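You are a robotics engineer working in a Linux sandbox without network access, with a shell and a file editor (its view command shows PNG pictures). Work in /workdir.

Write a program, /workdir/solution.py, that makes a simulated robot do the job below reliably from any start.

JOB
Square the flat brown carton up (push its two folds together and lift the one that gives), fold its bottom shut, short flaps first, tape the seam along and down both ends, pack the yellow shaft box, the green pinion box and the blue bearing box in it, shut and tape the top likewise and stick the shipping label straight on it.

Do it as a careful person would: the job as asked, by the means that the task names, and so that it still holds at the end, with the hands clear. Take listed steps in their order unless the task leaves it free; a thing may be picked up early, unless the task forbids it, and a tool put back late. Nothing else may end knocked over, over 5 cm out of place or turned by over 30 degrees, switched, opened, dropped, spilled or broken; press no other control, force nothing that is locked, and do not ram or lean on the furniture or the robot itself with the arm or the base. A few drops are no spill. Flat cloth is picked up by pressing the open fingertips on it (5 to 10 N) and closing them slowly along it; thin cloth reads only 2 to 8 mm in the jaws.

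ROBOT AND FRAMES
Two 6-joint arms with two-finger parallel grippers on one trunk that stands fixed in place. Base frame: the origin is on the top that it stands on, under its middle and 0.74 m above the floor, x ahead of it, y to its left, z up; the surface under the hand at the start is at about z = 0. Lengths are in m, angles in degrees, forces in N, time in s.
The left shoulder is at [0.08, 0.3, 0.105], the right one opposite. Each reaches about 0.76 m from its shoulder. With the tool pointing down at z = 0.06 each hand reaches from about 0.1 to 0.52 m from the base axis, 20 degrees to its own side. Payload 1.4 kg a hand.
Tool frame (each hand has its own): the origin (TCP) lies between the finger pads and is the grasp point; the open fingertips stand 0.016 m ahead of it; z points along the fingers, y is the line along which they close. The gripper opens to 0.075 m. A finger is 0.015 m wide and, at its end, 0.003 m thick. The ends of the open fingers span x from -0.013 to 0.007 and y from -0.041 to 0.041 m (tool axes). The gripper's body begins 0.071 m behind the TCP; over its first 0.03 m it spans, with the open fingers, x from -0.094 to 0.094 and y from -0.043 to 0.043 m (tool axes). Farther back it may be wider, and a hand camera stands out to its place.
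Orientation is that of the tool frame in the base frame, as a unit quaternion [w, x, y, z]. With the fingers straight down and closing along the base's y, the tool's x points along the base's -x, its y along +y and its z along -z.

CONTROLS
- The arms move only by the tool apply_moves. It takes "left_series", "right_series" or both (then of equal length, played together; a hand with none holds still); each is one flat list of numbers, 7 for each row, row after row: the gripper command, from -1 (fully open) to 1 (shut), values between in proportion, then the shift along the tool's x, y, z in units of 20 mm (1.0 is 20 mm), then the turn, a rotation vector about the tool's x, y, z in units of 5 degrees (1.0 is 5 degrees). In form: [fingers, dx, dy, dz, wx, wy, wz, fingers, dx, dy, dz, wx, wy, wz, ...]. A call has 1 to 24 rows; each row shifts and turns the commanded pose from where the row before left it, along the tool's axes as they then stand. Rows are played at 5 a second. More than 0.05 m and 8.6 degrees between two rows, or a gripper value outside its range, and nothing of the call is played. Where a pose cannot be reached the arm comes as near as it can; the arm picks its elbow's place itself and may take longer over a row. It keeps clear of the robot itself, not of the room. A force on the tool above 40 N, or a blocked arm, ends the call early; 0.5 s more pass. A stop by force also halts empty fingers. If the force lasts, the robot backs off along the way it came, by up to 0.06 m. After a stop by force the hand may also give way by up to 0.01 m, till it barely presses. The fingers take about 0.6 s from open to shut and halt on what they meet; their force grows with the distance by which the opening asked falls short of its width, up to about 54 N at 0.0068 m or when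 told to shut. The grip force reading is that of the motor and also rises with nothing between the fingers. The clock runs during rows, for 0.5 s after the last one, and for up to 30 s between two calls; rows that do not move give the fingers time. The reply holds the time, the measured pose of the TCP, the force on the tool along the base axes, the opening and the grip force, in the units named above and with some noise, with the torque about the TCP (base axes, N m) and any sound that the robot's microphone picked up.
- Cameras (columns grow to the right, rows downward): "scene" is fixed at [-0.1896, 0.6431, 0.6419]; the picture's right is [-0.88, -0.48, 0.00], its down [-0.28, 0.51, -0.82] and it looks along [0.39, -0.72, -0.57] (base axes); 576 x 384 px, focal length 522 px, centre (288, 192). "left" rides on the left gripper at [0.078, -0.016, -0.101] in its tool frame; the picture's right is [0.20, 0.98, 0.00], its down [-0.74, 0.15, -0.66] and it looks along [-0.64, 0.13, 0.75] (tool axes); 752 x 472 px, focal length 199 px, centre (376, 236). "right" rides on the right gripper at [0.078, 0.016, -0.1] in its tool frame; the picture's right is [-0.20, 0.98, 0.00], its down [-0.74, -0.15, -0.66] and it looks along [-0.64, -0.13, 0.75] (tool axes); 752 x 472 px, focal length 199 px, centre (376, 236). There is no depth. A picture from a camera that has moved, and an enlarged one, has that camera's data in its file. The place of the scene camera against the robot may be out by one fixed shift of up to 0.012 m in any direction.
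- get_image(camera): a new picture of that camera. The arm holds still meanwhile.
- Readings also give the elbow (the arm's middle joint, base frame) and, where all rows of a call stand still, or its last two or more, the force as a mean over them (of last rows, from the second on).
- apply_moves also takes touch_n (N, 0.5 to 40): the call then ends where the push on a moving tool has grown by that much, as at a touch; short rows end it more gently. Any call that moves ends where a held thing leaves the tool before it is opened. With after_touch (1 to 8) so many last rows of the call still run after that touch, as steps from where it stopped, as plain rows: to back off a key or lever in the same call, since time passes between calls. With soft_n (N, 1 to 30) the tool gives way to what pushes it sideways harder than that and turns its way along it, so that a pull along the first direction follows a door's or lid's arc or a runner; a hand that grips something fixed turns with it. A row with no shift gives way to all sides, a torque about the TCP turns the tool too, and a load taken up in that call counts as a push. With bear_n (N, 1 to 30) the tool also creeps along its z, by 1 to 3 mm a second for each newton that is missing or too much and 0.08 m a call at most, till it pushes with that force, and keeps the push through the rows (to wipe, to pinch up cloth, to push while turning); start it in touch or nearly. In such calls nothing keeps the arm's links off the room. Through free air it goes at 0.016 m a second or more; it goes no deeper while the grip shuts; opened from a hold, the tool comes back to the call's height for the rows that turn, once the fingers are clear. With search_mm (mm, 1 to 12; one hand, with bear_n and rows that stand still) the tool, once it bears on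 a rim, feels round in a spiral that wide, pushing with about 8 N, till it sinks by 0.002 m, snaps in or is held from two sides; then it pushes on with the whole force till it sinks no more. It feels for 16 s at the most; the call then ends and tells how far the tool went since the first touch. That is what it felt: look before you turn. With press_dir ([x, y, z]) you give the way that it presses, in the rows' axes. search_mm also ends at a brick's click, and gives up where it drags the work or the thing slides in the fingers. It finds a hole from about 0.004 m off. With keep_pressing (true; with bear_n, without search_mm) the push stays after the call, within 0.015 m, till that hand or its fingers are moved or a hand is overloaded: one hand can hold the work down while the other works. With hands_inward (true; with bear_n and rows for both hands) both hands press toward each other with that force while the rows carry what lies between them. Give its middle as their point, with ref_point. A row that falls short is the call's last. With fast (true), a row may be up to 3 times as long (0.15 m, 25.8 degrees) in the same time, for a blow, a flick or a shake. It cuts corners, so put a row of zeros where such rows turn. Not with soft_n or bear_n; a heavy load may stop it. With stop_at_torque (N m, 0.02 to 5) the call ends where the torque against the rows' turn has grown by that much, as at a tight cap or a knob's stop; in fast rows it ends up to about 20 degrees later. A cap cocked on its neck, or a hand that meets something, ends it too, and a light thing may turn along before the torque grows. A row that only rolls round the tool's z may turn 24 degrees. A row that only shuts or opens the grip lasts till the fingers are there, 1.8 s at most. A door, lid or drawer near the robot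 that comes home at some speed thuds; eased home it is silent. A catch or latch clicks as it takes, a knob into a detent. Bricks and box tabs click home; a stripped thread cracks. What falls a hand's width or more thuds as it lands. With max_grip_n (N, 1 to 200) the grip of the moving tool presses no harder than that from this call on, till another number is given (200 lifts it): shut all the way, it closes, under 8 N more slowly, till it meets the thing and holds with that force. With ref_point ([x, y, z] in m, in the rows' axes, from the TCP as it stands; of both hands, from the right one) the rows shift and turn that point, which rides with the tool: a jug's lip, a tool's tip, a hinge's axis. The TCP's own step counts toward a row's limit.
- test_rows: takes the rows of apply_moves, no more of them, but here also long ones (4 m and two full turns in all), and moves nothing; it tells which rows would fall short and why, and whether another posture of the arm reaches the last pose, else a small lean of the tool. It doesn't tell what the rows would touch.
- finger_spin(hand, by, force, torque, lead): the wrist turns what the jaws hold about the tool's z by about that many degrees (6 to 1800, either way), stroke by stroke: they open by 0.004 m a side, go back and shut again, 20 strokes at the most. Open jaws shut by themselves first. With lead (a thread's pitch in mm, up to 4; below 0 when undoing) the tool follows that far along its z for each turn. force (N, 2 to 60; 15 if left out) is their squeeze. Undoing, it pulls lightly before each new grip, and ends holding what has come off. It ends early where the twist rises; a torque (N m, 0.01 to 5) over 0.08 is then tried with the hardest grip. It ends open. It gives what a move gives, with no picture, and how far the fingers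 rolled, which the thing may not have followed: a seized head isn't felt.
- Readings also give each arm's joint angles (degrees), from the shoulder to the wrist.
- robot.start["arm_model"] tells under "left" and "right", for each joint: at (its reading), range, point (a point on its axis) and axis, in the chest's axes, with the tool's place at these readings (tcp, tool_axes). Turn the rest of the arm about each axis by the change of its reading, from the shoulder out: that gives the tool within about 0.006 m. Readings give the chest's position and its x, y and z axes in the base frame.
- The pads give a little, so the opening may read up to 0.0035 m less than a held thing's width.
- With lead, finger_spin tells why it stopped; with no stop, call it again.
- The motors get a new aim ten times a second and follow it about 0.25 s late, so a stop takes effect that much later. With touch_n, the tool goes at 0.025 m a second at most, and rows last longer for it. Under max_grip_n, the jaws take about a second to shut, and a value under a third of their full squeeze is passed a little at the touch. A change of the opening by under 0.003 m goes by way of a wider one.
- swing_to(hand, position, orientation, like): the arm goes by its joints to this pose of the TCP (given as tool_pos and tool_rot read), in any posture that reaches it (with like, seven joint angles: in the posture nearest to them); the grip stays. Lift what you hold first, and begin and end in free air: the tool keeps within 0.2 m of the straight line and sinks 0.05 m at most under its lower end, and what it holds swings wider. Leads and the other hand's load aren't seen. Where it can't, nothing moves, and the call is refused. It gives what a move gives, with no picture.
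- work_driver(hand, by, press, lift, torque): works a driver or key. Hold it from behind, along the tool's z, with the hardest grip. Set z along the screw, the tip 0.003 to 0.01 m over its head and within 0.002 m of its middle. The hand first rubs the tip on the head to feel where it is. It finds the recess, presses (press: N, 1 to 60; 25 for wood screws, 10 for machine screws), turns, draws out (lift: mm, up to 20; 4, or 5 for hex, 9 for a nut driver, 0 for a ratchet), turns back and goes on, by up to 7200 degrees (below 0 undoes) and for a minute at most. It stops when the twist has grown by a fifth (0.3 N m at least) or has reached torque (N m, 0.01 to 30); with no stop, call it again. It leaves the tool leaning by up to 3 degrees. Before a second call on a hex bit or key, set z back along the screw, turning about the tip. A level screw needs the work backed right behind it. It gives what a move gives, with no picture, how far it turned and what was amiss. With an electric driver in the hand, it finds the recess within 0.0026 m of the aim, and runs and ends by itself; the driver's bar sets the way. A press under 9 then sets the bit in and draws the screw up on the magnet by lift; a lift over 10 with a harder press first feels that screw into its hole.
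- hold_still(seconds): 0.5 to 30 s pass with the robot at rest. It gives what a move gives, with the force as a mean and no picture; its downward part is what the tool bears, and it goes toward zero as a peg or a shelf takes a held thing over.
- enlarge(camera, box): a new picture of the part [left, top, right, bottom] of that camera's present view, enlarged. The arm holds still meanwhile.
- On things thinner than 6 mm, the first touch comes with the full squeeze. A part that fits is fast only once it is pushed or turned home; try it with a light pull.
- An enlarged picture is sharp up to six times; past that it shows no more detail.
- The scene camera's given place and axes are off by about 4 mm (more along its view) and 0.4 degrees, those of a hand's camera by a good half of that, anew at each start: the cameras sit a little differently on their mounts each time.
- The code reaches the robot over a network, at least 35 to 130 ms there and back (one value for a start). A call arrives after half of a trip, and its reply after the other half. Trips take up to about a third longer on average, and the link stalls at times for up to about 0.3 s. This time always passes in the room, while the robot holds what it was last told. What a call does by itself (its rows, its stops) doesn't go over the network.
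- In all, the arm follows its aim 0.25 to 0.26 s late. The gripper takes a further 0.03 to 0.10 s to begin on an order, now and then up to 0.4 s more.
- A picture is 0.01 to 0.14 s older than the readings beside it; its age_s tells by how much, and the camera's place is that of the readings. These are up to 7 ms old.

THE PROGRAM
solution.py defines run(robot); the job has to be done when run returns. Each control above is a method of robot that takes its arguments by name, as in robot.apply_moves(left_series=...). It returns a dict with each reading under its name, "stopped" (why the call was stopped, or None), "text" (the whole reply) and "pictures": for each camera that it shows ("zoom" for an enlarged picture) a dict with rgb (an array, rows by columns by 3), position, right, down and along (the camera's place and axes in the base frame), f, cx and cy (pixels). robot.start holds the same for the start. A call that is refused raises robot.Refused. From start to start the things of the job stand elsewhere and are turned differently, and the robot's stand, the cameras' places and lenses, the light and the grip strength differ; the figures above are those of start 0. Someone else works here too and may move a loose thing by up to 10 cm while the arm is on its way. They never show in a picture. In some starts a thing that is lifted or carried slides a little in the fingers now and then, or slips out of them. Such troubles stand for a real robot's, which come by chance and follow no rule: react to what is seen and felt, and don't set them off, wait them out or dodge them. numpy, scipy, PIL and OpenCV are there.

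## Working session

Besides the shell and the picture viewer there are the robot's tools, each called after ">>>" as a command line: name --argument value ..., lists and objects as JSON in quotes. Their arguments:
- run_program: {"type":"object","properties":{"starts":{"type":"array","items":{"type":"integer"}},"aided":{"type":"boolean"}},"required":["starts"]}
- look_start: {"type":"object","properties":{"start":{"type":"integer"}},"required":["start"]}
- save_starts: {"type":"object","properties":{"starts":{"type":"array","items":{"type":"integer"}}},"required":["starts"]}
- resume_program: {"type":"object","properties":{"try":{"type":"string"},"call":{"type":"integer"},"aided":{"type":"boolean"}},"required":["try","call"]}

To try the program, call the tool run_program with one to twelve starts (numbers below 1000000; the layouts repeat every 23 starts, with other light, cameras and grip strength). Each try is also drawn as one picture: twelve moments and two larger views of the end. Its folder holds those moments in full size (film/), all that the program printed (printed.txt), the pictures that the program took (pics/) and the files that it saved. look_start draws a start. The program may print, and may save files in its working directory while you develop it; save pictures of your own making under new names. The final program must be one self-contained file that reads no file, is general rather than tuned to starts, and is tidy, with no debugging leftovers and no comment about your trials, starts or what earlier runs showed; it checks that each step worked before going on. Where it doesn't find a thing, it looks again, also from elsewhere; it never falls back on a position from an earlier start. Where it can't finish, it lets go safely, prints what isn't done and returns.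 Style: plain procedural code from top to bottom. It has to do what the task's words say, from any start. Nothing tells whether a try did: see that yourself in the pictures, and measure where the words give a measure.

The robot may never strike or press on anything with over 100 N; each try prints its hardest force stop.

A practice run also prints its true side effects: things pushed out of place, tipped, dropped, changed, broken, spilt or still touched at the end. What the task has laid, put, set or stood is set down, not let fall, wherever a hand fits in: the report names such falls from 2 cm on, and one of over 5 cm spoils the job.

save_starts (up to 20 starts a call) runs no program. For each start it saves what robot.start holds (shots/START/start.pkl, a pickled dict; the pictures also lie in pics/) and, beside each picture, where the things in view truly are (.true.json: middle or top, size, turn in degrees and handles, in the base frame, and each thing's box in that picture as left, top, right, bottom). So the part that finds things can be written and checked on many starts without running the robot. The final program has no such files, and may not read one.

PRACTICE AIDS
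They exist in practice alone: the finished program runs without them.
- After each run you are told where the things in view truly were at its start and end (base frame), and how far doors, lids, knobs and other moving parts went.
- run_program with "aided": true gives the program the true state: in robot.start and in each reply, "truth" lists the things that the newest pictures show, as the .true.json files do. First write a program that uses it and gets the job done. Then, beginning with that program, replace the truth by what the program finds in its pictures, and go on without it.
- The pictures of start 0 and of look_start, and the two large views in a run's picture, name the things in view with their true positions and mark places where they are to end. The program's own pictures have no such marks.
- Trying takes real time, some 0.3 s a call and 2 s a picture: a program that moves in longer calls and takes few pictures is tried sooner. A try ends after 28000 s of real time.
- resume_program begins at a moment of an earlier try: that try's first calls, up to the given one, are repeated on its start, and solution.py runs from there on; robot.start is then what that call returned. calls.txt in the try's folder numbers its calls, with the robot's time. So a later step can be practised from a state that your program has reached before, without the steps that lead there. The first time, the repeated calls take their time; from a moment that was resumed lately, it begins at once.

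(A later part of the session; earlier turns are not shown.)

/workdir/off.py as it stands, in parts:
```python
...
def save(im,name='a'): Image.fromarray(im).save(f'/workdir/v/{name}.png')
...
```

>>> run_program --starts '[295,296,297,298,299,300,301,302,303,304,305,306]'

```text
start 295: the program ran to its end; ended at 879 s after 543 calls; force stops 0; side effects: none; picture: runs/098_start295/film.png
truly, at the start (base frame, m): flat brown carton middle [0.235, 0.105, 0.002], turned 90.0 degrees; yellow shaft box middle [0.195, -0.24, 0.017], turned -66.0 degrees; flat brown carton inside top [0.28, 0.105, 0.089], turned 90.0 degrees; green pinion box middle [0.312, -0.3, 0.015], turned 25.0 degrees; blue bearing box middle [0.252, -0.08, 0.01], turned -102.0 degrees; shipping label middle [0.092, 0.5, 0.075], turned 90.0 degrees; flat brown carton back bottom flap middle [0.329, 0.275, 0.012], turned to 0.0 degrees (shut 90.0, open 0.0); flat brown carton back wall middle [0.235, 0.275, 0.012], turned to 178.0 degrees (shut 90.0, open 0.0); flat brown carton front bottom flap middle [0.329, 0.105, 0.002], turned to 0.0 degrees (shut 90.0, open 0.0); flat brown carton left bottom flap middle [0.325, 0.07, 0.009], turned to 0.0 degrees (shut 90.0, open 0.0); flat brown carton back top flap middle [0.141, 0.275, 0.012], turned to 0.0 degrees (shut 90.0, open 0.0); flat brown carton left wall middle [0.235, 0.07, 0.009], turned to 2.0 degrees (shut 90.0, open 0.0); red tape gun middle [0.28, 0.586, 0.029], turned -82.0 degrees; flat brown carton front top flap middle [0.141, 0.105, 0.002], turned to 0.0 degrees (shut 90.0, open 0.0); flat brown carton left top flap middle [0.145, 0.07, 0.009], turned to 0.0 degrees (shut 90.0, open 0.0); label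 feeder middle [0.059, 0.5, 0.038], turned 90.0 degrees
truly, at the end (base frame, m): flat brown carton middle [0.286, -0.073, 0.052], turned -155.0 degrees; shipping label middle [0.26, -0.034, 0.106], turned -64.0 degrees; flat brown carton left top flap middle [0.32, 0.039, 0.099], turned to 89.9 degrees (shut 90.0, open 0.0); flat brown carton back top flap middle [0.23, 0.045, 0.103], turned to 90.0 degrees (shut 90.0, open 0.0); flat brown carton front top flap middle [0.267, -0.034, 0.103], turned to 90.1 degrees (shut 90.0, open 0.0); flat brown carton back wall middle [0.212, 0.084, 0.052], turned to 90.0 degrees (shut 90.0, open 0.0); flat brown carton right top flap middle [0.178, -0.028, 0.099], turned to 89.9 degrees (shut 90.0, open 0.0); flat brown carton left wall middle [0.359, 0.058, 0.052], turned to 90.0 degrees (shut 90.0, open 0.0)
truly, parts that move: flat brown carton back bottom flap turns from 90 (shut) to 0 (open) degrees: 0 at the start, 0 to 90.3 on the way, 90 at the end; flat brown carton back wall turns from 90 (shut) to 0 (open) degrees: 178 at the start, 45 to 178 on the way, 90 at the end; flat brown carton front bottom flap turns from 90 (shut) to 0 (open) degrees: 0 at the start, 0 to 90.3 on the way, 90 at the end; flat brown carton left bottom flap turns from 90 (shut) to 0 (open) degrees: 0 at the start, 0 to 148.5 on the way, 89.8 at the end; flat brown carton back top flap turns from 90 (shut) to 0 (open) degrees: 0 at the start, -1.1 to 90.3 on the way, 90 at the end; flat brown carton left wall turns from 90 (shut) to 0 (open) degrees: 2 at the start, 2 to 135 on the way, 90 at the end; flat brown carton front top flap turns from 90 (shut) to 0 (open) degrees: 0 at the start, -1.6 to 90.3 on the way, 90.1 at the end; flat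 brown carton left top flap turns from 90 (shut) to 0 (open) degrees: 0 at the start, 0 to 124.4 on the way, 89.9 at the end
Done.

start 296: the program ran to its end; ended at 894 s after 519 calls; force stops 0; side effects: none; picture: runs/098_start296/film.png
truly, at the start (base frame, m): flat brown carton middle [0.185, 0.155, 0.002], turned 90.0 degrees; yellow shaft box middle [0.224, -0.195, 0.017], turned -66.0 degrees; flat brown carton inside top [0.23, 0.155, 0.089], turned 90.0 degrees; green pinion box middle [0.148, -0.038, 0.015], turned 133.0 degrees; blue bearing box middle [0.319, -0.009, 0.01], turned -179.0 degrees; shipping label middle [0.042, 0.55, 0.075], turned 90.0 degrees; flat brown carton back bottom flap middle [0.279, 0.325, 0.012], turned to 0.0 degrees (shut 90.0, open 0.0); flat brown carton front bottom flap middle [0.279, 0.155, 0.002], turned to 0.0 degrees (shut 90.0, open 0.0); flat brown carton back wall middle [0.185, 0.325, 0.012], turned to 178.0 degrees (shut 90.0, open 0.0); flat brown carton left bottom flap middle [0.275, 0.12, 0.009], turned to 0.0 degrees (shut 90.0, open 0.0); flat brown carton left wall middle [0.185, 0.12, 0.009], turned to 2.0 degrees (shut 90.0, open 0.0); flat brown carton back top flap middle [0.091, 0.325, 0.012], turned to 0.0 degrees (shut 90.0, open 0.0); flat brown carton front top flap middle [0.091, 0.155, 0.002], turned to 0.0 degrees (shut 90.0, open 0.0); flat brown carton left top flap middle [0.095, 0.12, 0.009], turned to 0.0 degrees (shut 90.0, open 0.0); red tape gun middle [0.23, 0.636, 0.029], turned -82.0 degrees
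truly, at the end (base frame, m): flat brown carton middle [0.29, -0.077, 0.052], turned -155.0 degrees; shipping label middle [0.262, -0.034, 0.105], turned -62.0 degrees; flat brown carton front top flap middle [0.271, -0.038, 0.103], turned to 90.2 degrees (shut 90.0, open 0.0); flat brown carton back top flap middle [0.231, 0.039, 0.103], turned to 90.0 degrees (shut 90.0, open 0.0); flat brown carton left top flap middle [0.323, 0.033, 0.099], turned to 89.9 degrees (shut 90.0, open 0.0); flat brown carton right top flap middle [0.18, -0.032, 0.099], turned to 89.9 degrees (shut 90.0, open 0.0); flat brown carton back wall middle [0.213, 0.078, 0.052], turned to 91.2 degrees (shut 90.0, open 0.0); flat brown carton left wall middle [0.362, 0.052, 0.052], turned to 88.8 degrees (shut 90.0, open 0.0)
truly, parts that move: flat brown carton back bottom flap turns from 90 (shut) to 0 (open) degrees: 0 at the start, -0.9 to 90.3 on the way, 90 at the end; flat brown carton front bottom flap turns from 90 (shut) to 0 (open) degrees: 0 at the start, -1 to 90.3 on the way, 90 at the end; flat brown carton back wall turns from 90 (shut) to 0 (open) degrees: 178 at the start, 45 to 178 on the way, 91.2 at the end; flat brown carton left bottom flap turns from 90 (shut) to 0 (open) degrees: 0 at the start, 0 to 147.3 on the way, 89.8 at the end; flat brown carton left wall turns from 90 (shut) to 0 (open) degrees: 2 at the start, 2 to 135 on the way, 88.8 at the end; flat brown carton back top flap turns from 90 (shut) to 0 (open) degrees: 0 at the start, -1.1 to 90.3 on the way, 90 at the end; flat brown carton front top flap turns from 90 (shut) to 0 (open) degrees: 0 at the start, -1.6 to 90.3 on the way, 90.2 at the end; flat brown carton left top flap turns from 90 (shut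) to 0 (open) degrees: 0 at the start, 0 to 125.1 on the way, 89.9 at the end
Done.

start 297: the program ran to its end; ended at 839 s after 517 calls; force stops 0; side effects: none; picture: runs/098_start297/film.png
truly, at the start (base frame, m): yellow shaft box middle [0.137, -0.092, 0.017], turned -89.0 degrees; green pinion box middle [0.22, -0.183, 0.015], turned 160.0 degrees; blue bearing box middle [0.325, -0.089, 0.01], turned 13.0 degrees; shipping label middle [0.042, 0.55, 0.075], turned 90.0 degrees; flat brown carton back bottom flap middle [0.279, 0.325, 0.012], turned to 0.0 degrees (shut 90.0, open 0.0); flat brown carton right bottom flap middle [0.275, 0.36, 0.005], turned to -0.0 degrees (shut 90.0, open 0.0); flat brown carton front bottom flap middle [0.279, 0.155, 0.002], turned to 0.0 degrees (shut 90.0, open 0.0); flat brown carton back wall middle [0.185, 0.325, 0.012], turned to 178.0 degrees (shut 90.0, open 0.0); flat brown carton left bottom flap middle [0.275, 0.12, 0.009], turned to 0.0 degrees (shut 90.0, open 0.0); flat brown carton right wall middle [0.185, 0.36, 0.005], turned to 2.0 degrees (shut 90.0, open 0.0); flat brown carton left wall middle [0.185, 0.12, 0.009], turned to 2.0 degrees (shut 90.0, open 0.0); flat brown carton back top flap middle [0.091, 0.325, 0.012], turned to 0.0 degrees (shut 90.0, open 0.0); flat brown carton right top flap middle [0.095, 0.36, 0.005], turned to -0.0 degrees (shut 90.0, open 0.0); flat brown carton front top flap middle [0.091, 0.155, 0.002], turned to 0.0 degrees (shut 90.0, open 0.0); red tape gun middle [0.23, 0.636, 0.029], turned -82.0 degrees; flat brown carton left top flap middle [0.095, 0.12, 0.009], turned to 0.0 degrees (shut 90.0, open 0.0)
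truly, at the end (base frame, m): flat brown carton middle [0.294, -0.064, 0.052], turned -155.0 degrees; shipping label middle [0.263, -0.025, 0.105], turned -63.0 degrees; flat brown carton left top flap middle [0.325, 0.046, 0.099], turned to 89.9 degrees (shut 90.0, open 0.0); flat brown carton back top flap middle [0.232, 0.051, 0.103], turned to 90.0 degrees (shut 90.0, open 0.0); flat brown carton front top flap middle [0.275, -0.025, 0.103], turned to 90.2 degrees (shut 90.0, open 0.0); flat brown carton back wall middle [0.213, 0.09, 0.052], turned to 92.3 degrees (shut 90.0, open 0.0); flat brown carton left wall middle [0.364, 0.066, 0.052], turned to 87.7 degrees (shut 90.0, open 0.0); flat brown carton right top flap middle [0.182, -0.019, 0.099], turned to 89.9 degrees (shut 90.0, open 0.0)
truly, parts that move: flat brown carton back bottom flap turns from 90 (shut) to 0 (open) degrees: 0 at the start, 0 to 90.3 on the way, 90 at the end; flat brown carton right bottom flap turns from 90 (shut) to 0 (open) degrees: -0 at the start, -0 to 153.7 on the way, 89.8 at the end; flat brown carton front bottom flap turns from 90 (shut) to 0 (open) degrees: 0 at the start, 0 to 90.3 on the way, 90 at the end; flat brown carton back wall turns from 90 (shut) to 0 (open) degrees: 178 at the start, 45 to 178 on the way, 92.3 at the end; flat brown carton left bottom flap turns from 90 (shut) to 0 (open) degrees: 0 at the start, 0 to 148.5 on the way, 89.8 at the end; flat brown carton right wall turns from 90 (shut) to 0 (open) degrees: 2 at the start, 2 to 98.1 on the way, 87.7 at the end; flat brown carton left wall turns from 90 (shut) to 0 (open) degrees: 2 at the start, 2 to 135 on the way, 87.7 at the end; flat brown carton back top flap turns from 90 (shut)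 to 0 (open) degrees: 0 at the start, -1.5 to 90.3 on the way, 90 at the end
Done.

start 298: the program ran to its end; ended at 986 s after 611 calls; force stops 0; side effects: none; picture: runs/098_start298/film.png
truly, at the start (base frame, m): flat brown carton middle [0.185, 0.155, 0.002], turned 90.0 degrees; yellow shaft box middle [0.18, -0.186, 0.017], turned -87.0 degrees; flat brown carton inside top [0.23, 0.155, 0.089], turned 90.0 degrees; green pinion box middle [0.203, -0.026, 0.015], turned -139.0 degrees; blue bearing box middle [0.321, -0.021, 0.01], turned -93.0 degrees; shipping label middle [0.042, 0.55, 0.075], turned 90.0 degrees; flat brown carton back bottom flap middle [0.279, 0.325, 0.012], turned to 0.0 degrees (shut 90.0, open 0.0); flat brown carton front bottom flap middle [0.279, 0.155, 0.002], turned to 0.0 degrees (shut 90.0, open 0.0); flat brown carton back wall middle [0.185, 0.325, 0.012], turned to 178.0 degrees (shut 90.0, open 0.0); flat brown carton left bottom flap middle [0.275, 0.12, 0.009], turned to 0.0 degrees (shut 90.0, open 0.0); flat brown carton left wall middle [0.185, 0.12, 0.009], turned to 2.0 degrees (shut 90.0, open 0.0); flat brown carton back top flap middle [0.091, 0.325, 0.012], turned to 0.0 degrees (shut 90.0, open 0.0); flat brown carton front top flap middle [0.091, 0.155, 0.002], turned to 0.0 degrees (shut 90.0, open 0.0); flat brown carton left top flap middle [0.095, 0.12, 0.009], turned to 0.0 degrees (shut 90.0, open 0.0); red tape gun middle [0.23, 0.636, 0.029], turned -82.0 degrees
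truly, at the end (base frame, m): flat brown carton middle [0.28, -0.079, 0.052], turned -157.0 degrees; shipping label middle [0.257, -0.045, 0.105], turned -66.0 degrees; flat brown carton back top flap middle [0.226, 0.04, 0.103], turned to 90.0 degrees (shut 90.0, open 0.0); flat brown carton front top flap middle [0.262, -0.039, 0.103], turned to 90.2 degrees (shut 90.0, open 0.0); flat brown carton left top flap middle [0.317, 0.032, 0.099], turned to 89.9 degrees (shut 90.0, open 0.0); flat brown carton back wall middle [0.209, 0.08, 0.052], turned to 90.5 degrees (shut 90.0, open 0.0); flat brown carton right top flap middle [0.172, -0.03, 0.098], turned to 91.9 degrees (shut 90.0, open 0.0); flat brown carton left wall middle [0.356, 0.049, 0.052], turned to 89.5 degrees (shut 90.0, open 0.0)
truly, parts that move: flat brown carton back bottom flap turns from 90 (shut) to 0 (open) degrees: 0 at the start, 0 to 90.3 on the way, 90 at the end; flat brown carton front bottom flap turns from 90 (shut) to 0 (open) degrees: 0 at the start, 0 to 90.3 on the way, 90 at the end; flat brown carton back wall turns from 90 (shut) to 0 (open) degrees: 178 at the start, 45 to 178 on the way, 90.5 at the end; flat brown carton left bottom flap turns from 90 (shut) to 0 (open) degrees: 0 at the start, 0 to 146.9 on the way, 89.7 at the end; flat brown carton left wall turns from 90 (shut) to 0 (open) degrees: 2 at the start, 2 to 135 on the way, 89.5 at the end; flat brown carton back top flap turns from 90 (shut) to 0 (open) degrees: 0 at the start, -1.6 to 90.3 on the way, 90 at the end; flat brown carton front top flap turns from 90 (shut) to 0 (open) degrees: 0 at the start, -0.7 to 90.3 on the way, 90.2 at the end; flat brown carton left top flap turns from 90 (shut) to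 0 (open) degrees: 0 at the start, -2.5 to 125.9 on the way, 89.9 at the end
Done.

start 299: the program ran to its end; ended at 475 s after 309 calls; force stops 0; side effects: none; picture: runs/098_start299/film.png
truly, at the start (base frame, m): flat brown carton middle [0.122, -0.063, 0.002], turned -94.0 degrees; yellow shaft box middle [0.245, 0.159, 0.017], turned -124.0 degrees; flat brown carton inside top [0.078, -0.059, 0.089], turned -94.0 degrees; green pinion box middle [0.118, 0.117, 0.015], turned 154.0 degrees; blue bearing box middle [0.033, 0.128, 0.01], turned 166.0 degrees; shipping label middle [0.223, -0.472, 0.075], turned -99.0 degrees; label feeder middle [0.256, -0.477, 0.038], turned -99.0 degrees; red tape gun middle [0.067, -0.528, 0.029], turned 86.0 degrees; flat brown carton right top flap middle [0.196, -0.274, 0.005], turned to -0.0 degrees (shut 90.0, open 0.0); flat brown carton back top flap middle [0.203, -0.239, 0.012], turned to 0.0 degrees (shut 90.0, open 0.0); flat brown carton right wall middle [0.107, -0.267, 0.005], turned to 2.0 degrees (shut 90.0, open 0.0); flat brown carton back wall middle [0.109, -0.232, 0.012], turned to 178.0 degrees (shut 90.0, open 0.0); flat brown carton back bottom flap middle [0.016, -0.225, 0.012], turned to 0.0 degrees (shut 90.0, open 0.0); leaflet middle [0.387, -0.154, 0.133], turned -94.0 degrees; flat brown carton left top flap middle [0.215, -0.035, 0.009], turned to 0.0 degrees (shut 90.0, open 0.0); flat brown carton front top flap middle [0.216, -0.07, 0.002], turned to 0.0 degrees (shut 90.0, open 0.0)
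truly, at the end (base frame, m): flat brown carton middle [0.184, 0.095, 0.137], turned -147.0 degrees; flat brown carton inside top [0.231, 0.023, 0.181], turned -147.0 degrees; green pinion box middle [0.287, 0.31, 0.015], turned 90.0 degrees; blue bearing box middle [0.357, 0.308, 0.01], turned 90.0 degrees; shipping label middle [0.223, -0.472, 0.075], turned -99.0 degrees; flat brown carton front bottom flap middle [0.183, 0.096, 0.23], turned to -1.1 degrees (shut 90.0, open 0.0); flat brown carton back bottom flap middle [0.274, -0.054, 0.23], turned to -1.2 degrees (shut 90.0, open 0.0); flat brown carton left bottom flap middle [0.294, 0.065, 0.184], turned to 89.7 degrees (shut 90.0, open 0.0); flat brown carton left wall middle [0.331, 0.087, 0.137], turned to 87.7 degrees (shut 90.0, open 0.0); flat brown carton back wall middle [0.273, -0.054, 0.137], turned to 92.3 degrees (shut 90.0, open 0.0); flat brown carton right bottom flap middle [0.163, -0.023, 0.186], turned to 87.0 degrees (shut 90.0, open 0.0); flat brown carton left top flap middle [0.331, 0.087, 0.047], turned to 0.1 degrees (shut 90.0, open 0.0); flat brown carton right wall middle [0.126, -0.046, 0.137], turned to 87.7 degrees (shut 90.0, open 0.0); leaflet middle [0.508, -0.16, 0.133], turned -89.0 degrees; flat brown carton front top flap middle [0.183, 0.096, 0.043], turned to -1.2 degrees (shut 90.0, open 0.0); red tape gun middle [0.496, 0.302, 0.029], turned -92.0 degrees
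truly, parts that move: flat brown carton right top flap turns from 90 (shut) to 0 (open) degrees: -0 at the start, -0 to -0 on the way, -0 at the end; flat brown carton back top flap turns from 90 (shut) to 0 (open) degrees: 0 at the start, 0 to 1.6 on the way, 1.3 at the end; flat brown carton right wall turns from 90 (shut) to 0 (open) degrees: 2 at the start, 2 to 93.8 on the way, 87.7 at the end; flat brown carton back wall turns from 90 (shut) to 0 (open) degrees: 178 at the start, 45 to 178 on the way, 92.3 at the end; flat brown carton back bottom flap turns from 90 (shut) to 0 (open) degrees: 0 at the start, -1.2 to 0 on the way, -1.2 at the end; flat brown carton left top flap turns from 90 (shut) to 0 (open) degrees: 0 at the start, 0 to 0.4 on the way, 0.1 at the end; flat brown carton front top flap turns from 90 (shut) to 0 (open) degrees: 0 at the start, -1.2 to 0.6 on the way, -1.2 at the end; flat brown carton left wall turns from 90 (shut) to 0 (open) degrees: 2 at the start, 2 to 135 on the way, 87.7 at the end
Could not fold the bottom shut: the left arm met something on its way.
Could not fold the bottom shut: the left arm met something on its way.
Could not fold the bottom shut: the left arm met something on its way.
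Could not fold the bottom shut: the left arm met something on its way.
Not done: fold the bottom shut, tape the bottom, stand it upright, pack the boxes, fold the top shut, tape the top, stick the label on, put things back

start 300: the program ran to its end; ended at 863 s after 521 calls; force stops 0; side effects: none; picture: runs/098_start300/film.png
truly, at the start (base frame, m): flat brown carton middle [0.185, 0.155, 0.002], turned 90.0 degrees; yellow shaft box middle [0.191, -0.235, 0.017], turned -6.0 degrees; flat brown carton inside top [0.23, 0.155, 0.089], turned 90.0 degrees; green pinion box middle [0.192, -0.072, 0.015], turned 5.0 degrees; blue bearing box middle [0.334, -0.095, 0.01], turned -155.0 degrees; shipping label middle [0.042, 0.55, 0.075], turned 90.0 degrees; flat brown carton back bottom flap middle [0.279, 0.325, 0.012], turned to 0.0 degrees (shut 90.0, open 0.0); flat brown carton front bottom flap middle [0.279, 0.155, 0.002], turned to 0.0 degrees (shut 90.0, open 0.0); flat brown carton back wall middle [0.185, 0.325, 0.012], turned to 178.0 degrees (shut 90.0, open 0.0); flat brown carton left bottom flap middle [0.275, 0.12, 0.009], turned to 0.0 degrees (shut 90.0, open 0.0); flat brown carton left wall middle [0.185, 0.12, 0.009], turned to 2.0 degrees (shut 90.0, open 0.0); flat brown carton back top flap middle [0.091, 0.325, 0.012], turned to 0.0 degrees (shut 90.0, open 0.0); flat brown carton front top flap middle [0.091, 0.155, 0.002], turned to 0.0 degrees (shut 90.0, open 0.0); red tape gun middle [0.23, 0.636, 0.029], turned -82.0 degrees; flat brown carton left top flap middle [0.095, 0.12, 0.009], turned to 0.0 degrees (shut 90.0, open 0.0)
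truly, at the end (base frame, m): flat brown carton middle [0.283, -0.074, 0.052], turned -156.0 degrees; shipping label middle [0.253, -0.033, 0.105], turned -66.0 degrees; flat brown carton back top flap middle [0.229, 0.045, 0.103], turned to 90.0 degrees (shut 90.0, open 0.0); flat brown carton front top flap middle [0.265, -0.034, 0.103], turned to 90.3 degrees (shut 90.0, open 0.0); flat brown carton left top flap middle [0.319, 0.038, 0.099], turned to 90.0 degrees (shut 90.0, open 0.0); flat brown carton back wall middle [0.211, 0.084, 0.052], turned to 90.2 degrees (shut 90.0, open 0.0); flat brown carton right top flap middle [0.176, -0.027, 0.099], turned to 90.0 degrees (shut 90.0, open 0.0); flat brown carton left wall middle [0.358, 0.056, 0.052], turned to 89.8 degrees (shut 90.0, open 0.0)
truly, parts that move: flat brown carton back bottom flap turns from 90 (shut) to 0 (open) degrees: 0 at the start, 0 to 90.3 on the way, 90 at the end; flat brown carton front bottom flap turns from 90 (shut) to 0 (open) degrees: 0 at the start, 0 to 90.3 on the way, 90 at the end; flat brown carton back wall turns from 90 (shut) to 0 (open) degrees: 178 at the start, 45 to 178 on the way, 90.2 at the end; flat brown carton left bottom flap turns from 90 (shut) to 0 (open) degrees: 0 at the start, 0 to 147.3 on the way, 89.8 at the end; flat brown carton left wall turns from 90 (shut) to 0 (open) degrees: 2 at the start, 2 to 135 on the way, 89.8 at the end; flat brown carton back top flap turns from 90 (shut) to 0 (open) degrees: 0 at the start, -1.5 to 90.3 on the way, 90 at the end; flat brown carton front top flap turns from 90 (shut) to 0 (open) degrees: 0 at the start, -1.7 to 90.3 on the way, 90.3 at the end; flat brown carton left top flap turns from 90 (shut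) to 0 (open) degrees: 0 at the start, 0 to 122.9 on the way, 90 at the end
Done.

start 301: the program ran to its end; ended at 1156 s after 697 calls; force stops 0; side effects: none; picture: runs/098_start301/film.png
truly, at the start (base frame, m): yellow shaft box middle [0.253, 0.248, 0.017], turned -156.0 degrees; flat brown carton inside top [0.114, -0.049, 0.089], turned -111.0 degrees; green pinion box middle [0.158, 0.142, 0.015], turned 144.0 degrees; blue bearing box middle [0.04, 0.132, 0.01], turned -79.0 degrees; shipping label middle [0.323, -0.422, 0.075], turned -115.0 degrees; label feeder middle [0.353, -0.436, 0.038], turned -115.0 degrees; red tape gun middle [0.159, -0.549, 0.029], turned 83.0 degrees; flat brown carton back top flap middle [0.183, -0.257, 0.012], turned to 0.0 degrees (shut 90.0, open 0.0); leaflet middle [0.419, -0.103, 0.133], turned -104.0 degrees; flat brown carton back wall middle [0.095, -0.223, 0.012], turned to 178.0 degrees (shut 90.0, open 0.0); flat brown carton front top flap middle [0.243, -0.098, 0.002], turned to 0.0 degrees (shut 90.0, open 0.0); flat brown carton left top flap middle [0.252, -0.064, 0.009], turned to 0.0 degrees (shut 90.0, open 0.0); flat brown carton left wall middle [0.168, -0.032, 0.009], turned to 2.0 degrees (shut 90.0, open 0.0); flat brown carton back bottom flap middle [0.008, -0.19, 0.012], turned to 0.0 degrees (shut 90.0, open 0.0); flat brown carton left bottom flap middle [0.084, 0.0, 0.009], turned to 0.0 degrees (shut 90.0, open 0.0)
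truly, at the end (base frame, m): flat brown carton middle [0.139, 0.219, 0.052], turned 72.0 degrees; shipping label middle [0.183, 0.203, 0.105], turned -15.0 degrees; flat brown carton back top flap middle [0.264, 0.182, 0.103], turned to 90.0 degrees (shut 90.0, open 0.0); flat brown carton front top flap middle [0.18, 0.206, 0.103], turned to 90.2 degrees (shut 90.0, open 0.0); flat brown carton left top flap middle [0.197, 0.119, 0.099], turned to 89.9 degrees (shut 90.0, open 0.0); flat brown carton back wall middle [0.305, 0.169, 0.052], turned to 90.9 degrees (shut 90.0, open 0.0); leaflet middle [0.412, -0.098, 0.133], turned -106.0 degrees; label feeder middle [0.353, -0.436, 0.038], turned -115.0 degrees; flat brown carton left wall middle [0.185, 0.078, 0.052], turned to 89.1 degrees (shut 90.0, open 0.0)
truly, parts that move: flat brown carton back top flap turns from 90 (shut) to 0 (open) degrees: 0 at the start, -1.2 to 90.3 on the way, 90 at the end; flat brown carton back wall turns from 90 (shut) to 0 (open) degrees: 178 at the start, 45 to 178 on the way, 90.9 at the end; flat brown carton front top flap turns from 90 (shut) to 0 (open) degrees: 0 at the start, -0.9 to 90.3 on the way, 90.2 at the end; flat brown carton left top flap turns from 90 (shut) to 0 (open) degrees: 0 at the start, 0 to 149 on the way, 89.9 at the end; flat brown carton left wall turns from 90 (shut) to 0 (open) degrees: 2 at the start, 2 to 135 on the way, 89.1 at the end; flat brown carton back bottom flap turns from 90 (shut) to 0 (open) degrees: 0 at the start, -1.3 to 90.3 on the way, 90 at the end; flat brown carton left bottom flap turns from 90 (shut) to 0 (open) degrees: 0 at the start, 0 to 151.3 on the way, 89.7 at the end; flat brown carton front bottom flap turns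 from 90 (shut) to 0 (open) degrees: 0 at the start, 0 to 90.3 on the way, 90 at the end
Could not pack the boxes: the carton has been moved.
Done.

start 302: the program ran to its end; ended at 950 s after 550 calls; force stops 0; side effects: none; picture: runs/098_start302/film.png
truly, at the start (base frame, m): flat brown carton middle [0.235, 0.205, 0.002], turned 90.0 degrees; yellow shaft box middle [0.204, -0.114, 0.017], turned -123.0 degrees; flat brown carton inside top [0.28, 0.205, 0.089], turned 90.0 degrees; green pinion box middle [0.093, -0.133, 0.015], turned -151.0 degrees; blue bearing box middle [0.205, 0.026, 0.01], turned -106.0 degrees; shipping label middle [0.092, 0.6, 0.075], turned 90.0 degrees; flat brown carton back bottom flap middle [0.329, 0.375, 0.012], turned to 0.0 degrees (shut 90.0, open 0.0); flat brown carton front bottom flap middle [0.329, 0.205, 0.002], turned to 0.0 degrees (shut 90.0, open 0.0); flat brown carton left bottom flap middle [0.325, 0.17, 0.009], turned to 0.0 degrees (shut 90.0, open 0.0); flat brown carton back wall middle [0.235, 0.375, 0.012], turned to 178.0 degrees (shut 90.0, open 0.0); flat brown carton left wall middle [0.235, 0.17, 0.009], turned to 2.0 degrees (shut 90.0, open 0.0); flat brown carton back top flap middle [0.141, 0.375, 0.012], turned to 0.0 degrees (shut 90.0, open 0.0); flat brown carton front top flap middle [0.141, 0.205, 0.002], turned to 0.0 degrees (shut 90.0, open 0.0); flat brown carton left top flap middle [0.145, 0.17, 0.009], turned to 0.0 degrees (shut 90.0, open 0.0); red tape gun middle [0.28, 0.686, 0.029], turned -82.0 degrees
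truly, at the end (base frame, m): flat brown carton middle [0.286, -0.073, 0.052], turned -154.0 degrees; shipping label middle [0.258, -0.036, 0.105], turned -62.0 degrees; flat brown carton left top flap middle [0.317, 0.036, 0.099], turned to 90.0 degrees (shut 90.0, open 0.0); flat brown carton back top flap middle [0.224, 0.041, 0.103], turned to 90.0 degrees (shut 90.0, open 0.0); flat brown carton front top flap middle [0.268, -0.034, 0.103], turned to 90.2 degrees (shut 90.0, open 0.0); flat brown carton left wall middle [0.355, 0.057, 0.052], turned to 87.7 degrees (shut 90.0, open 0.0); flat brown carton back wall middle [0.205, 0.08, 0.052], turned to 92.3 degrees (shut 90.0, open 0.0); flat brown carton right top flap middle [0.174, -0.029, 0.097], turned to 92.3 degrees (shut 90.0, open 0.0)
truly, parts that move: flat brown carton back bottom flap turns from 90 (shut) to 0 (open) degrees: 0 at the start, 0 to 90.3 on the way, 90 at the end; flat brown carton front bottom flap turns from 90 (shut) to 0 (open) degrees: 0 at the start, 0 to 90.3 on the way, 90 at the end; flat brown carton left bottom flap turns from 90 (shut) to 0 (open) degrees: 0 at the start, 0 to 148.5 on the way, 89.8 at the end; flat brown carton back wall turns from 90 (shut) to 0 (open) degrees: 178 at the start, 45 to 178 on the way, 92.3 at the end; flat brown carton left wall turns from 90 (shut) to 0 (open) degrees: 2 at the start, 2 to 135 on the way, 87.7 at the end; flat brown carton back top flap turns from 90 (shut) to 0 (open) degrees: 0 at the start, -1.1 to 90.3 on the way, 90 at the end; flat brown carton front top flap turns from 90 (shut) to 0 (open) degrees: 0 at the start, -1.4 to 90.3 on the way, 90.2 at the end; flat brown carton left top flap turns from 90 (shut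) to 0 (open) degrees: 0 at the start, -0.1 to 124 on the way, 90 at the end
Done.

start 303: the program ran to its end; ended at 843 s after 497 calls; force stops 0; side effects: none; picture: runs/098_start303/film.png
truly, at the start (base frame, m): flat brown carton middle [0.184, 0.192, 0.002], turned 97.0 degrees; yellow shaft box middle [0.103, -0.1, 0.017], turned -80.0 degrees; flat brown carton inside top [0.229, 0.198, 0.089], turned 97.0 degrees; green pinion box middle [0.255, -0.172, 0.015], turned 33.0 degrees; blue bearing box middle [0.215, -0.051, 0.01], turned 134.0 degrees; shipping label middle [0.001, 0.66, 0.075], turned 103.0 degrees; flat brown carton front bottom flap middle [0.277, 0.204, 0.002], turned to 0.0 degrees (shut 90.0, open 0.0); flat brown carton back bottom flap middle [0.255, 0.372, 0.012], turned to 0.0 degrees (shut 90.0, open 0.0); flat brown carton left bottom flap middle [0.278, 0.169, 0.009], turned to 0.0 degrees (shut 90.0, open 0.0); flat brown carton back wall middle [0.162, 0.36, 0.012], turned to 178.0 degrees (shut 90.0, open 0.0); flat brown carton left wall middle [0.189, 0.157, 0.009], turned to 2.0 degrees (shut 90.0, open 0.0); flat brown carton front top flap middle [0.091, 0.18, 0.002], turned to 0.0 degrees (shut 90.0, open 0.0); flat brown carton back top flap middle [0.069, 0.348, 0.012], turned to 0.0 degrees (shut 90.0, open 0.0); flat brown carton left top flap middle [0.1, 0.145, 0.009], turned to 0.0 degrees (shut 90.0, open 0.0)
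truly, at the end (base frame, m): flat brown carton middle [0.278, -0.083, 0.052], turned -156.0 degrees; shipping label middle [0.249, -0.048, 0.105], turned -66.0 degrees; flat brown carton front top flap middle [0.26, -0.044, 0.103], turned to 90.2 degrees (shut 90.0, open 0.0); flat brown carton left top flap middle [0.312, 0.026, 0.099], turned to 89.9 degrees (shut 90.0, open 0.0); flat brown carton back top flap middle [0.219, 0.033, 0.103], turned to 90.0 degrees (shut 90.0, open 0.0); flat brown carton right top flap middle [0.168, -0.036, 0.099], turned to 89.9 degrees (shut 90.0, open 0.0); flat brown carton back wall middle [0.202, 0.073, 0.052], turned to 92.1 degrees (shut 90.0, open 0.0); flat brown carton left wall middle [0.351, 0.045, 0.052], turned to 87.9 degrees (shut 90.0, open 0.0)
truly, parts that move: flat brown carton front bottom flap turns from 90 (shut) to 0 (open) degrees: 0 at the start, 0 to 90.3 on the way, 90 at the end; flat brown carton back bottom flap turns from 90 (shut) to 0 (open) degrees: 0 at the start, 0 to 90.3 on the way, 90 at the end; flat brown carton left bottom flap turns from 90 (shut) to 0 (open) degrees: 0 at the start, 0 to 147.6 on the way, 89.8 at the end; flat brown carton back wall turns from 90 (shut) to 0 (open) degrees: 178 at the start, 45 to 178 on the way, 92.1 at the end; flat brown carton left wall turns from 90 (shut) to 0 (open) degrees: 2 at the start, 2 to 135 on the way, 87.9 at the end; flat brown carton front top flap turns from 90 (shut) to 0 (open) degrees: 0 at the start, -2.6 to 90.3 on the way, 90.2 at the end; flat brown carton back top flap turns from 90 (shut) to 0 (open) degrees: 0 at the start, -1.4 to 90.3 on the way, 90 at the end; flat brown carton left top flap turns from 90 (shut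) to 0 (open) degrees: 0 at the start, 0 to 121.5 on the way, 89.9 at the end
Done.

start 304: the program ran to its end; ended at 832 s after 521 calls; force stops 0; side effects: none; picture: runs/098_start304/film.png
truly, at the start (base frame, m): flat brown carton middle [0.316, 0.24, 0.002], turned 101.0 degrees; yellow shaft box middle [0.191, 0.015, 0.017], turned -5.0 degrees; flat brown carton inside top [0.359, 0.249, 0.089], turned 101.0 degrees; green pinion box middle [0.181, -0.083, 0.015], turned -57.0 degrees; blue bearing box middle [0.326, -0.017, 0.01], turned 109.0 degrees; shipping label middle [0.085, 0.606, 0.075], turned 89.0 degrees; flat brown carton front bottom flap middle [0.408, 0.258, 0.002], turned to 0.0 degrees (shut 90.0, open 0.0); flat brown carton left bottom flap middle [0.411, 0.223, 0.009], turned to 0.0 degrees (shut 90.0, open 0.0); flat brown carton left wall middle [0.322, 0.206, 0.009], turned to 2.0 degrees (shut 90.0, open 0.0); flat brown carton back bottom flap middle [0.374, 0.425, 0.012], turned to 0.0 degrees (shut 90.0, open 0.0); flat brown carton back wall middle [0.282, 0.407, 0.012], turned to 178.0 degrees (shut 90.0, open 0.0); flat brown carton front top flap middle [0.224, 0.222, 0.002], turned to 0.0 degrees (shut 90.0, open 0.0); flat brown carton left top flap middle [0.234, 0.188, 0.009], turned to 0.0 degrees (shut 90.0, open 0.0); flat brown carton back top flap middle [0.19, 0.388, 0.012], turned to 0.0 degrees (shut 90.0, open 0.0); red tape gun middle [0.264, 0.67, 0.029], turned -90.0 degrees
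truly, at the end (base frame, m): flat brown carton middle [0.283, -0.071, 0.052], turned -154.0 degrees; shipping label middle [0.256, -0.029, 0.105], turned -64.0 degrees; flat brown carton left top flap middle [0.315, 0.039, 0.099], turned to 89.9 degrees (shut 90.0, open 0.0); flat brown carton front top flap middle [0.264, -0.032, 0.103], turned to 90.2 degrees (shut 90.0, open 0.0); flat brown carton back top flap middle [0.222, 0.045, 0.103], turned to 90.0 degrees (shut 90.0, open 0.0); flat brown carton left wall middle [0.353, 0.059, 0.052], turned to 88.3 degrees (shut 90.0, open 0.0); flat brown carton back wall middle [0.204, 0.083, 0.052], turned to 91.7 degrees (shut 90.0, open 0.0); flat brown carton right top flap middle [0.172, -0.027, 0.098], turned to 91.4 degrees (shut 90.0, open 0.0)
truly, parts that move: flat brown carton front bottom flap turns from 90 (shut) to 0 (open) degrees: 0 at the start, -1.5 to 90.3 on the way, 90 at the end; flat brown carton left bottom flap turns from 90 (shut) to 0 (open) degrees: 0 at the start, 0 to 148.7 on the way, 89.8 at the end; flat brown carton left wall turns from 90 (shut) to 0 (open) degrees: 2 at the start, 2 to 135 on the way, 88.3 at the end; flat brown carton back bottom flap turns from 90 (shut) to 0 (open) degrees: 0 at the start, -1.5 to 90.3 on the way, 90 at the end; flat brown carton back wall turns from 90 (shut) to 0 (open) degrees: 178 at the start, 45 to 178 on the way, 91.7 at the end; flat brown carton front top flap turns from 90 (shut) to 0 (open) degrees: 0 at the start, -1.7 to 90.3 on the way, 90.2 at the end; flat brown carton left top flap turns from 90 (shut) to 0 (open) degrees: 0 at the start, 0 to 127 on the way, 89.9 at the end; flat brown carton back top flap turns from 90 (shut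) to 0 (open) degrees: 0 at the start, -0.8 to 90.3 on the way, 90 at the end
Done.

start 305: the program ran to its end; ended at 825 s after 511 calls; force stops 0; side effects: none; picture: runs/098_start305/film.png
truly, at the start (base frame, m): flat brown carton middle [0.219, 0.107, 0.002], turned 89.0 degrees; yellow shaft box middle [0.152, -0.094, 0.017], turned 153.0 degrees; flat brown carton inside top [0.264, 0.106, 0.089], turned 89.0 degrees; green pinion box middle [0.323, -0.15, 0.015], turned -67.0 degrees; blue bearing box middle [0.321, -0.063, 0.01], turned 118.0 degrees; shipping label middle [0.042, 0.5, 0.075], turned 90.0 degrees; flat brown carton back bottom flap middle [0.315, 0.275, 0.012], turned to 0.0 degrees (shut 90.0, open 0.0); flat brown carton back wall middle [0.222, 0.276, 0.012], turned to 178.0 degrees (shut 90.0, open 0.0); flat brown carton front bottom flap middle [0.313, 0.105, 0.002], turned to 0.0 degrees (shut 90.0, open 0.0); flat brown carton left bottom flap middle [0.309, 0.07, 0.009], turned to 0.0 degrees (shut 90.0, open 0.0); flat brown carton back top flap middle [0.128, 0.278, 0.012], turned to 0.0 degrees (shut 90.0, open 0.0); flat brown carton left wall middle [0.219, 0.071, 0.009], turned to 2.0 degrees (shut 90.0, open 0.0); red tape gun middle [0.23, 0.586, 0.029], turned -82.0 degrees; flat brown carton front top flap middle [0.126, 0.108, 0.002], turned to 0.0 degrees (shut 90.0, open 0.0); flat brown carton left top flap middle [0.129, 0.073, 0.009], turned to 0.0 degrees (shut 90.0, open 0.0); label feeder middle [0.009, 0.5, 0.038], turned 90.0 degrees
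truly, at the end (base frame, m): flat brown carton middle [0.281, -0.08, 0.052], turned -155.0 degrees; shipping label middle [0.25, -0.038, 0.105], turned -63.0 degrees; flat brown carton front top flap middle [0.263, -0.041, 0.103], turned to 89.9 degrees (shut 90.0, open 0.0); flat brown carton back top flap middle [0.223, 0.036, 0.103], turned to 90.0 degrees (shut 90.0, open 0.0); flat brown carton left top flap middle [0.315, 0.03, 0.099], turned to 89.7 degrees (shut 90.0, open 0.0); flat brown carton right top flap middle [0.171, -0.035, 0.098], turned to 91.1 degrees (shut 90.0, open 0.0); flat brown carton back wall middle [0.205, 0.075, 0.052], turned to 91.4 degrees (shut 90.0, open 0.0); flat brown carton left wall middle [0.354, 0.049, 0.052], turned to 88.6 degrees (shut 90.0, open 0.0)
truly, parts that move: flat brown carton back bottom flap turns from 90 (shut) to 0 (open) degrees: 0 at the start, 0 to 90.3 on the way, 90 at the end; flat brown carton back wall turns from 90 (shut) to 0 (open) degrees: 178 at the start, 45 to 178 on the way, 91.4 at the end; flat brown carton front bottom flap turns from 90 (shut) to 0 (open) degrees: 0 at the start, 0 to 90.3 on the way, 90.1 at the end; flat brown carton left bottom flap turns from 90 (shut) to 0 (open) degrees: 0 at the start, 0 to 147.6 on the way, 89.8 at the end; flat brown carton back top flap turns from 90 (shut) to 0 (open) degrees: 0 at the start, -1.4 to 90.3 on the way, 90 at the end; flat brown carton left wall turns from 90 (shut) to 0 (open) degrees: 2 at the start, 2 to 135 on the way, 88.6 at the end; flat brown carton front top flap turns from 90 (shut) to 0 (open) degrees: 0 at the start, -0.7 to 90.3 on the way, 89.9 at the end; flat brown carton left top flap turns from 90 (shut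) to 0 (open) degrees: 0 at the start, 0 to 126.9 on the way, 89.7 at the end
Done.

start 306: the program ran to its end; ended at 839 s after 513 calls; force stops 0; side effects: none; picture: runs/098_start306/film.png
truly, at the start (base frame, m): flat brown carton middle [0.235, 0.205, 0.002], turned 90.0 degrees; yellow shaft box middle [0.212, -0.026, 0.017], turned -76.0 degrees; flat brown carton inside top [0.28, 0.205, 0.089], turned 90.0 degrees; green pinion box middle [0.277, -0.183, 0.015], turned 127.0 degrees; blue bearing box middle [0.177, -0.158, 0.01], turned -85.0 degrees; shipping label middle [0.092, 0.6, 0.075], turned 90.0 degrees; flat brown carton back bottom flap middle [0.329, 0.375, 0.012], turned to 0.0 degrees (shut 90.0, open 0.0); flat brown carton front bottom flap middle [0.329, 0.205, 0.002], turned to 0.0 degrees (shut 90.0, open 0.0); flat brown carton left bottom flap middle [0.325, 0.17, 0.009], turned to 0.0 degrees (shut 90.0, open 0.0); flat brown carton back wall middle [0.235, 0.375, 0.012], turned to 178.0 degrees (shut 90.0, open 0.0); flat brown carton left wall middle [0.235, 0.17, 0.009], turned to 2.0 degrees (shut 90.0, open 0.0); flat brown carton back top flap middle [0.141, 0.375, 0.012], turned to 0.0 degrees (shut 90.0, open 0.0); flat brown carton front top flap middle [0.141, 0.205, 0.002], turned to 0.0 degrees (shut 90.0, open 0.0); flat brown carton left top flap middle [0.145, 0.17, 0.009], turned to 0.0 degrees (shut 90.0, open 0.0); red tape gun middle [0.28, 0.686, 0.029], turned -82.0 degrees
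truly, at the end (base frame, m): flat brown carton middle [0.286, -0.081, 0.052], turned -155.0 degrees; shipping label middle [0.256, -0.048, 0.105], turned -64.0 degrees; flat brown carton front top flap middle [0.267, -0.042, 0.103], turned to 90.2 degrees (shut 90.0, open 0.0); flat brown carton back top flap middle [0.226, 0.035, 0.103], turned to 90.0 degrees (shut 90.0, open 0.0); flat brown carton left top flap middle [0.318, 0.029, 0.099], turned to 89.9 degrees (shut 90.0, open 0.0); flat brown carton right top flap middle [0.175, -0.035, 0.099], turned to 89.9 degrees (shut 90.0, open 0.0); flat brown carton back wall middle [0.207, 0.074, 0.052], turned to 91.9 degrees (shut 90.0, open 0.0); flat brown carton left wall middle [0.357, 0.048, 0.052], turned to 88.1 degrees (shut 90.0, open 0.0)
truly, parts that move: flat brown carton back bottom flap turns from 90 (shut) to 0 (open) degrees: 0 at the start, 0 to 90.3 on the way, 90 at the end; flat brown carton front bottom flap turns from 90 (shut) to 0 (open) degrees: 0 at the start, 0 to 90.3 on the way, 90 at the end; flat brown carton left bottom flap turns from 90 (shut) to 0 (open) degrees: 0 at the start, 0 to 148.5 on the way, 89.8 at the end; flat brown carton back wall turns from 90 (shut) to 0 (open) degrees: 178 at the start, 45 to 178 on the way, 91.9 at the end; flat brown carton left wall turns from 90 (shut) to 0 (open) degrees: 2 at the start, 2 to 135 on the way, 88.1 at the end; flat brown carton back top flap turns from 90 (shut) to 0 (open) degrees: 0 at the start, -1.2 to 90.3 on the way, 90 at the end; flat brown carton front top flap turns from 90 (shut) to 0 (open) degrees: 0 at the start, 0 to 90.3 on the way, 90.2 at the end; flat brown carton left top flap turns from 90 (shut) to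 0 (open) degrees: 0 at the start, -1.8 to 121.7 on the way, 89.9 at the end
Done.
```

```bash
cd /workdir; cmp solution.py final_098.py && cmp solution.py runs/098_start306/solution.py && echo same; python3 - <<'E'
from PIL import Image, ImageDraw
import glob
M=Image.new('RGB',(4*450,3*360))
for k,n in enumerate(range(295,307)):
    im=Image.open(sorted(glob.glob(f'runs/098_start{n}/film/11_*'))[0]).convert('RGB'); w,h=im.size
    c=im.crop((int(w*.2),int(h*.28),int(w*.2)+int(w*.48),int(h*.28)+int(w*.384))).resize((450,360),Image.LANCZOS)
    ImageDraw.Draw(c).text((4,4),str(n),fill='yellow')
    M.paste(c,((k%4)*450,(k//4)*360))
M.save('v/ends098.png')
E
tail -62 runs/098_start299/calls.txt | head -34 | tr '\n' ';'; echo; ls runs/098_start299/pics | grep png | sort -n | tail -18 | tr '\n' ' '; echo; ls runs/098_start300/pics | grep png | sort -n | tail -92 | sed 's/.png//' | tr '\n' ' '
```

```text
same
248 368.5 s get_image;249 368.6 s get_image;250 369.3 s get_image;251 374.1 s apply_moves;252 375.9 s apply_moves;253 375.9 s get_image;254 377.8 s apply_moves;255 380.4 s apply_moves;256 383.0 s apply_moves;257 384.8 s apply_moves;258 388.4 s apply_moves;259 392.2 s apply_moves;260 393.3 s hold_still;261 393.4 s get_image;262 393.5 s get_image;263 395.1 s get_image;264 397.2 s swing_to;265 405.0 s apply_moves;266 406.4 s apply_moves;267 407.2 s apply_moves;268 408.1 s apply_moves;269 411.8 s apply_moves;270 412.7 s apply_moves;271 413.5 s swing_to;272 414.5 s apply_moves;273 415.3 s apply_moves;274 416.4 s hold_still;275 416.4 s get_image;276 416.5 s get_image;277 417.4 s get_image;278 426.0 s apply_moves;279 427.4 s apply_moves;280 428.2 s apply_moves;281 429.0 s apply_moves;
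269_scene.png 272_scene.png 279_left.png 280_right.png 281_scene.png 284_scene.png 292_left.png 293_right.png 294_scene.png 307_left.png 308_right.png 309_scene.png 320_left.png 321_right.png 322_scene.png 333_left.png 334_right.png 335_scene.png 
085_right 100_right 114_right 128_scene 142_left 143_right 144_scene 147_scene 183_left 184_right 185_scene 189_scene 198_left 199_right 200_scene 203_scene 211_left 212_right 213_scene 216_scene 225_left 226_right 227_scene 230_scene 237_left 238_right 239_scene 242_scene 250_left 251_right 252_scene 255_left 259_left 261_scene 266_left 269_scene 311_left 315_left 316_right 317_scene 320_left 323_right 327_left 328_right 331_scene 339_left 340_right 341_scene 344_scene 352_left 353_right 354_scene 358_right 363_scene 371_right 376_scene 384_right 389_scene 396_right 399_right 402_scene 414_left 415_right 416_scene 419_scene 426_left 427_right 428_scene 431_scene 439_left 440_right 441_scene 444_left 448_left 450_scene 455_left 458_scene 498_left 502_left 503_right 504_scene 507_left 510_right 514_left 515_right 518_left 519_zoom 525_scene 545_left 546_right 547_scene 550_right 
```

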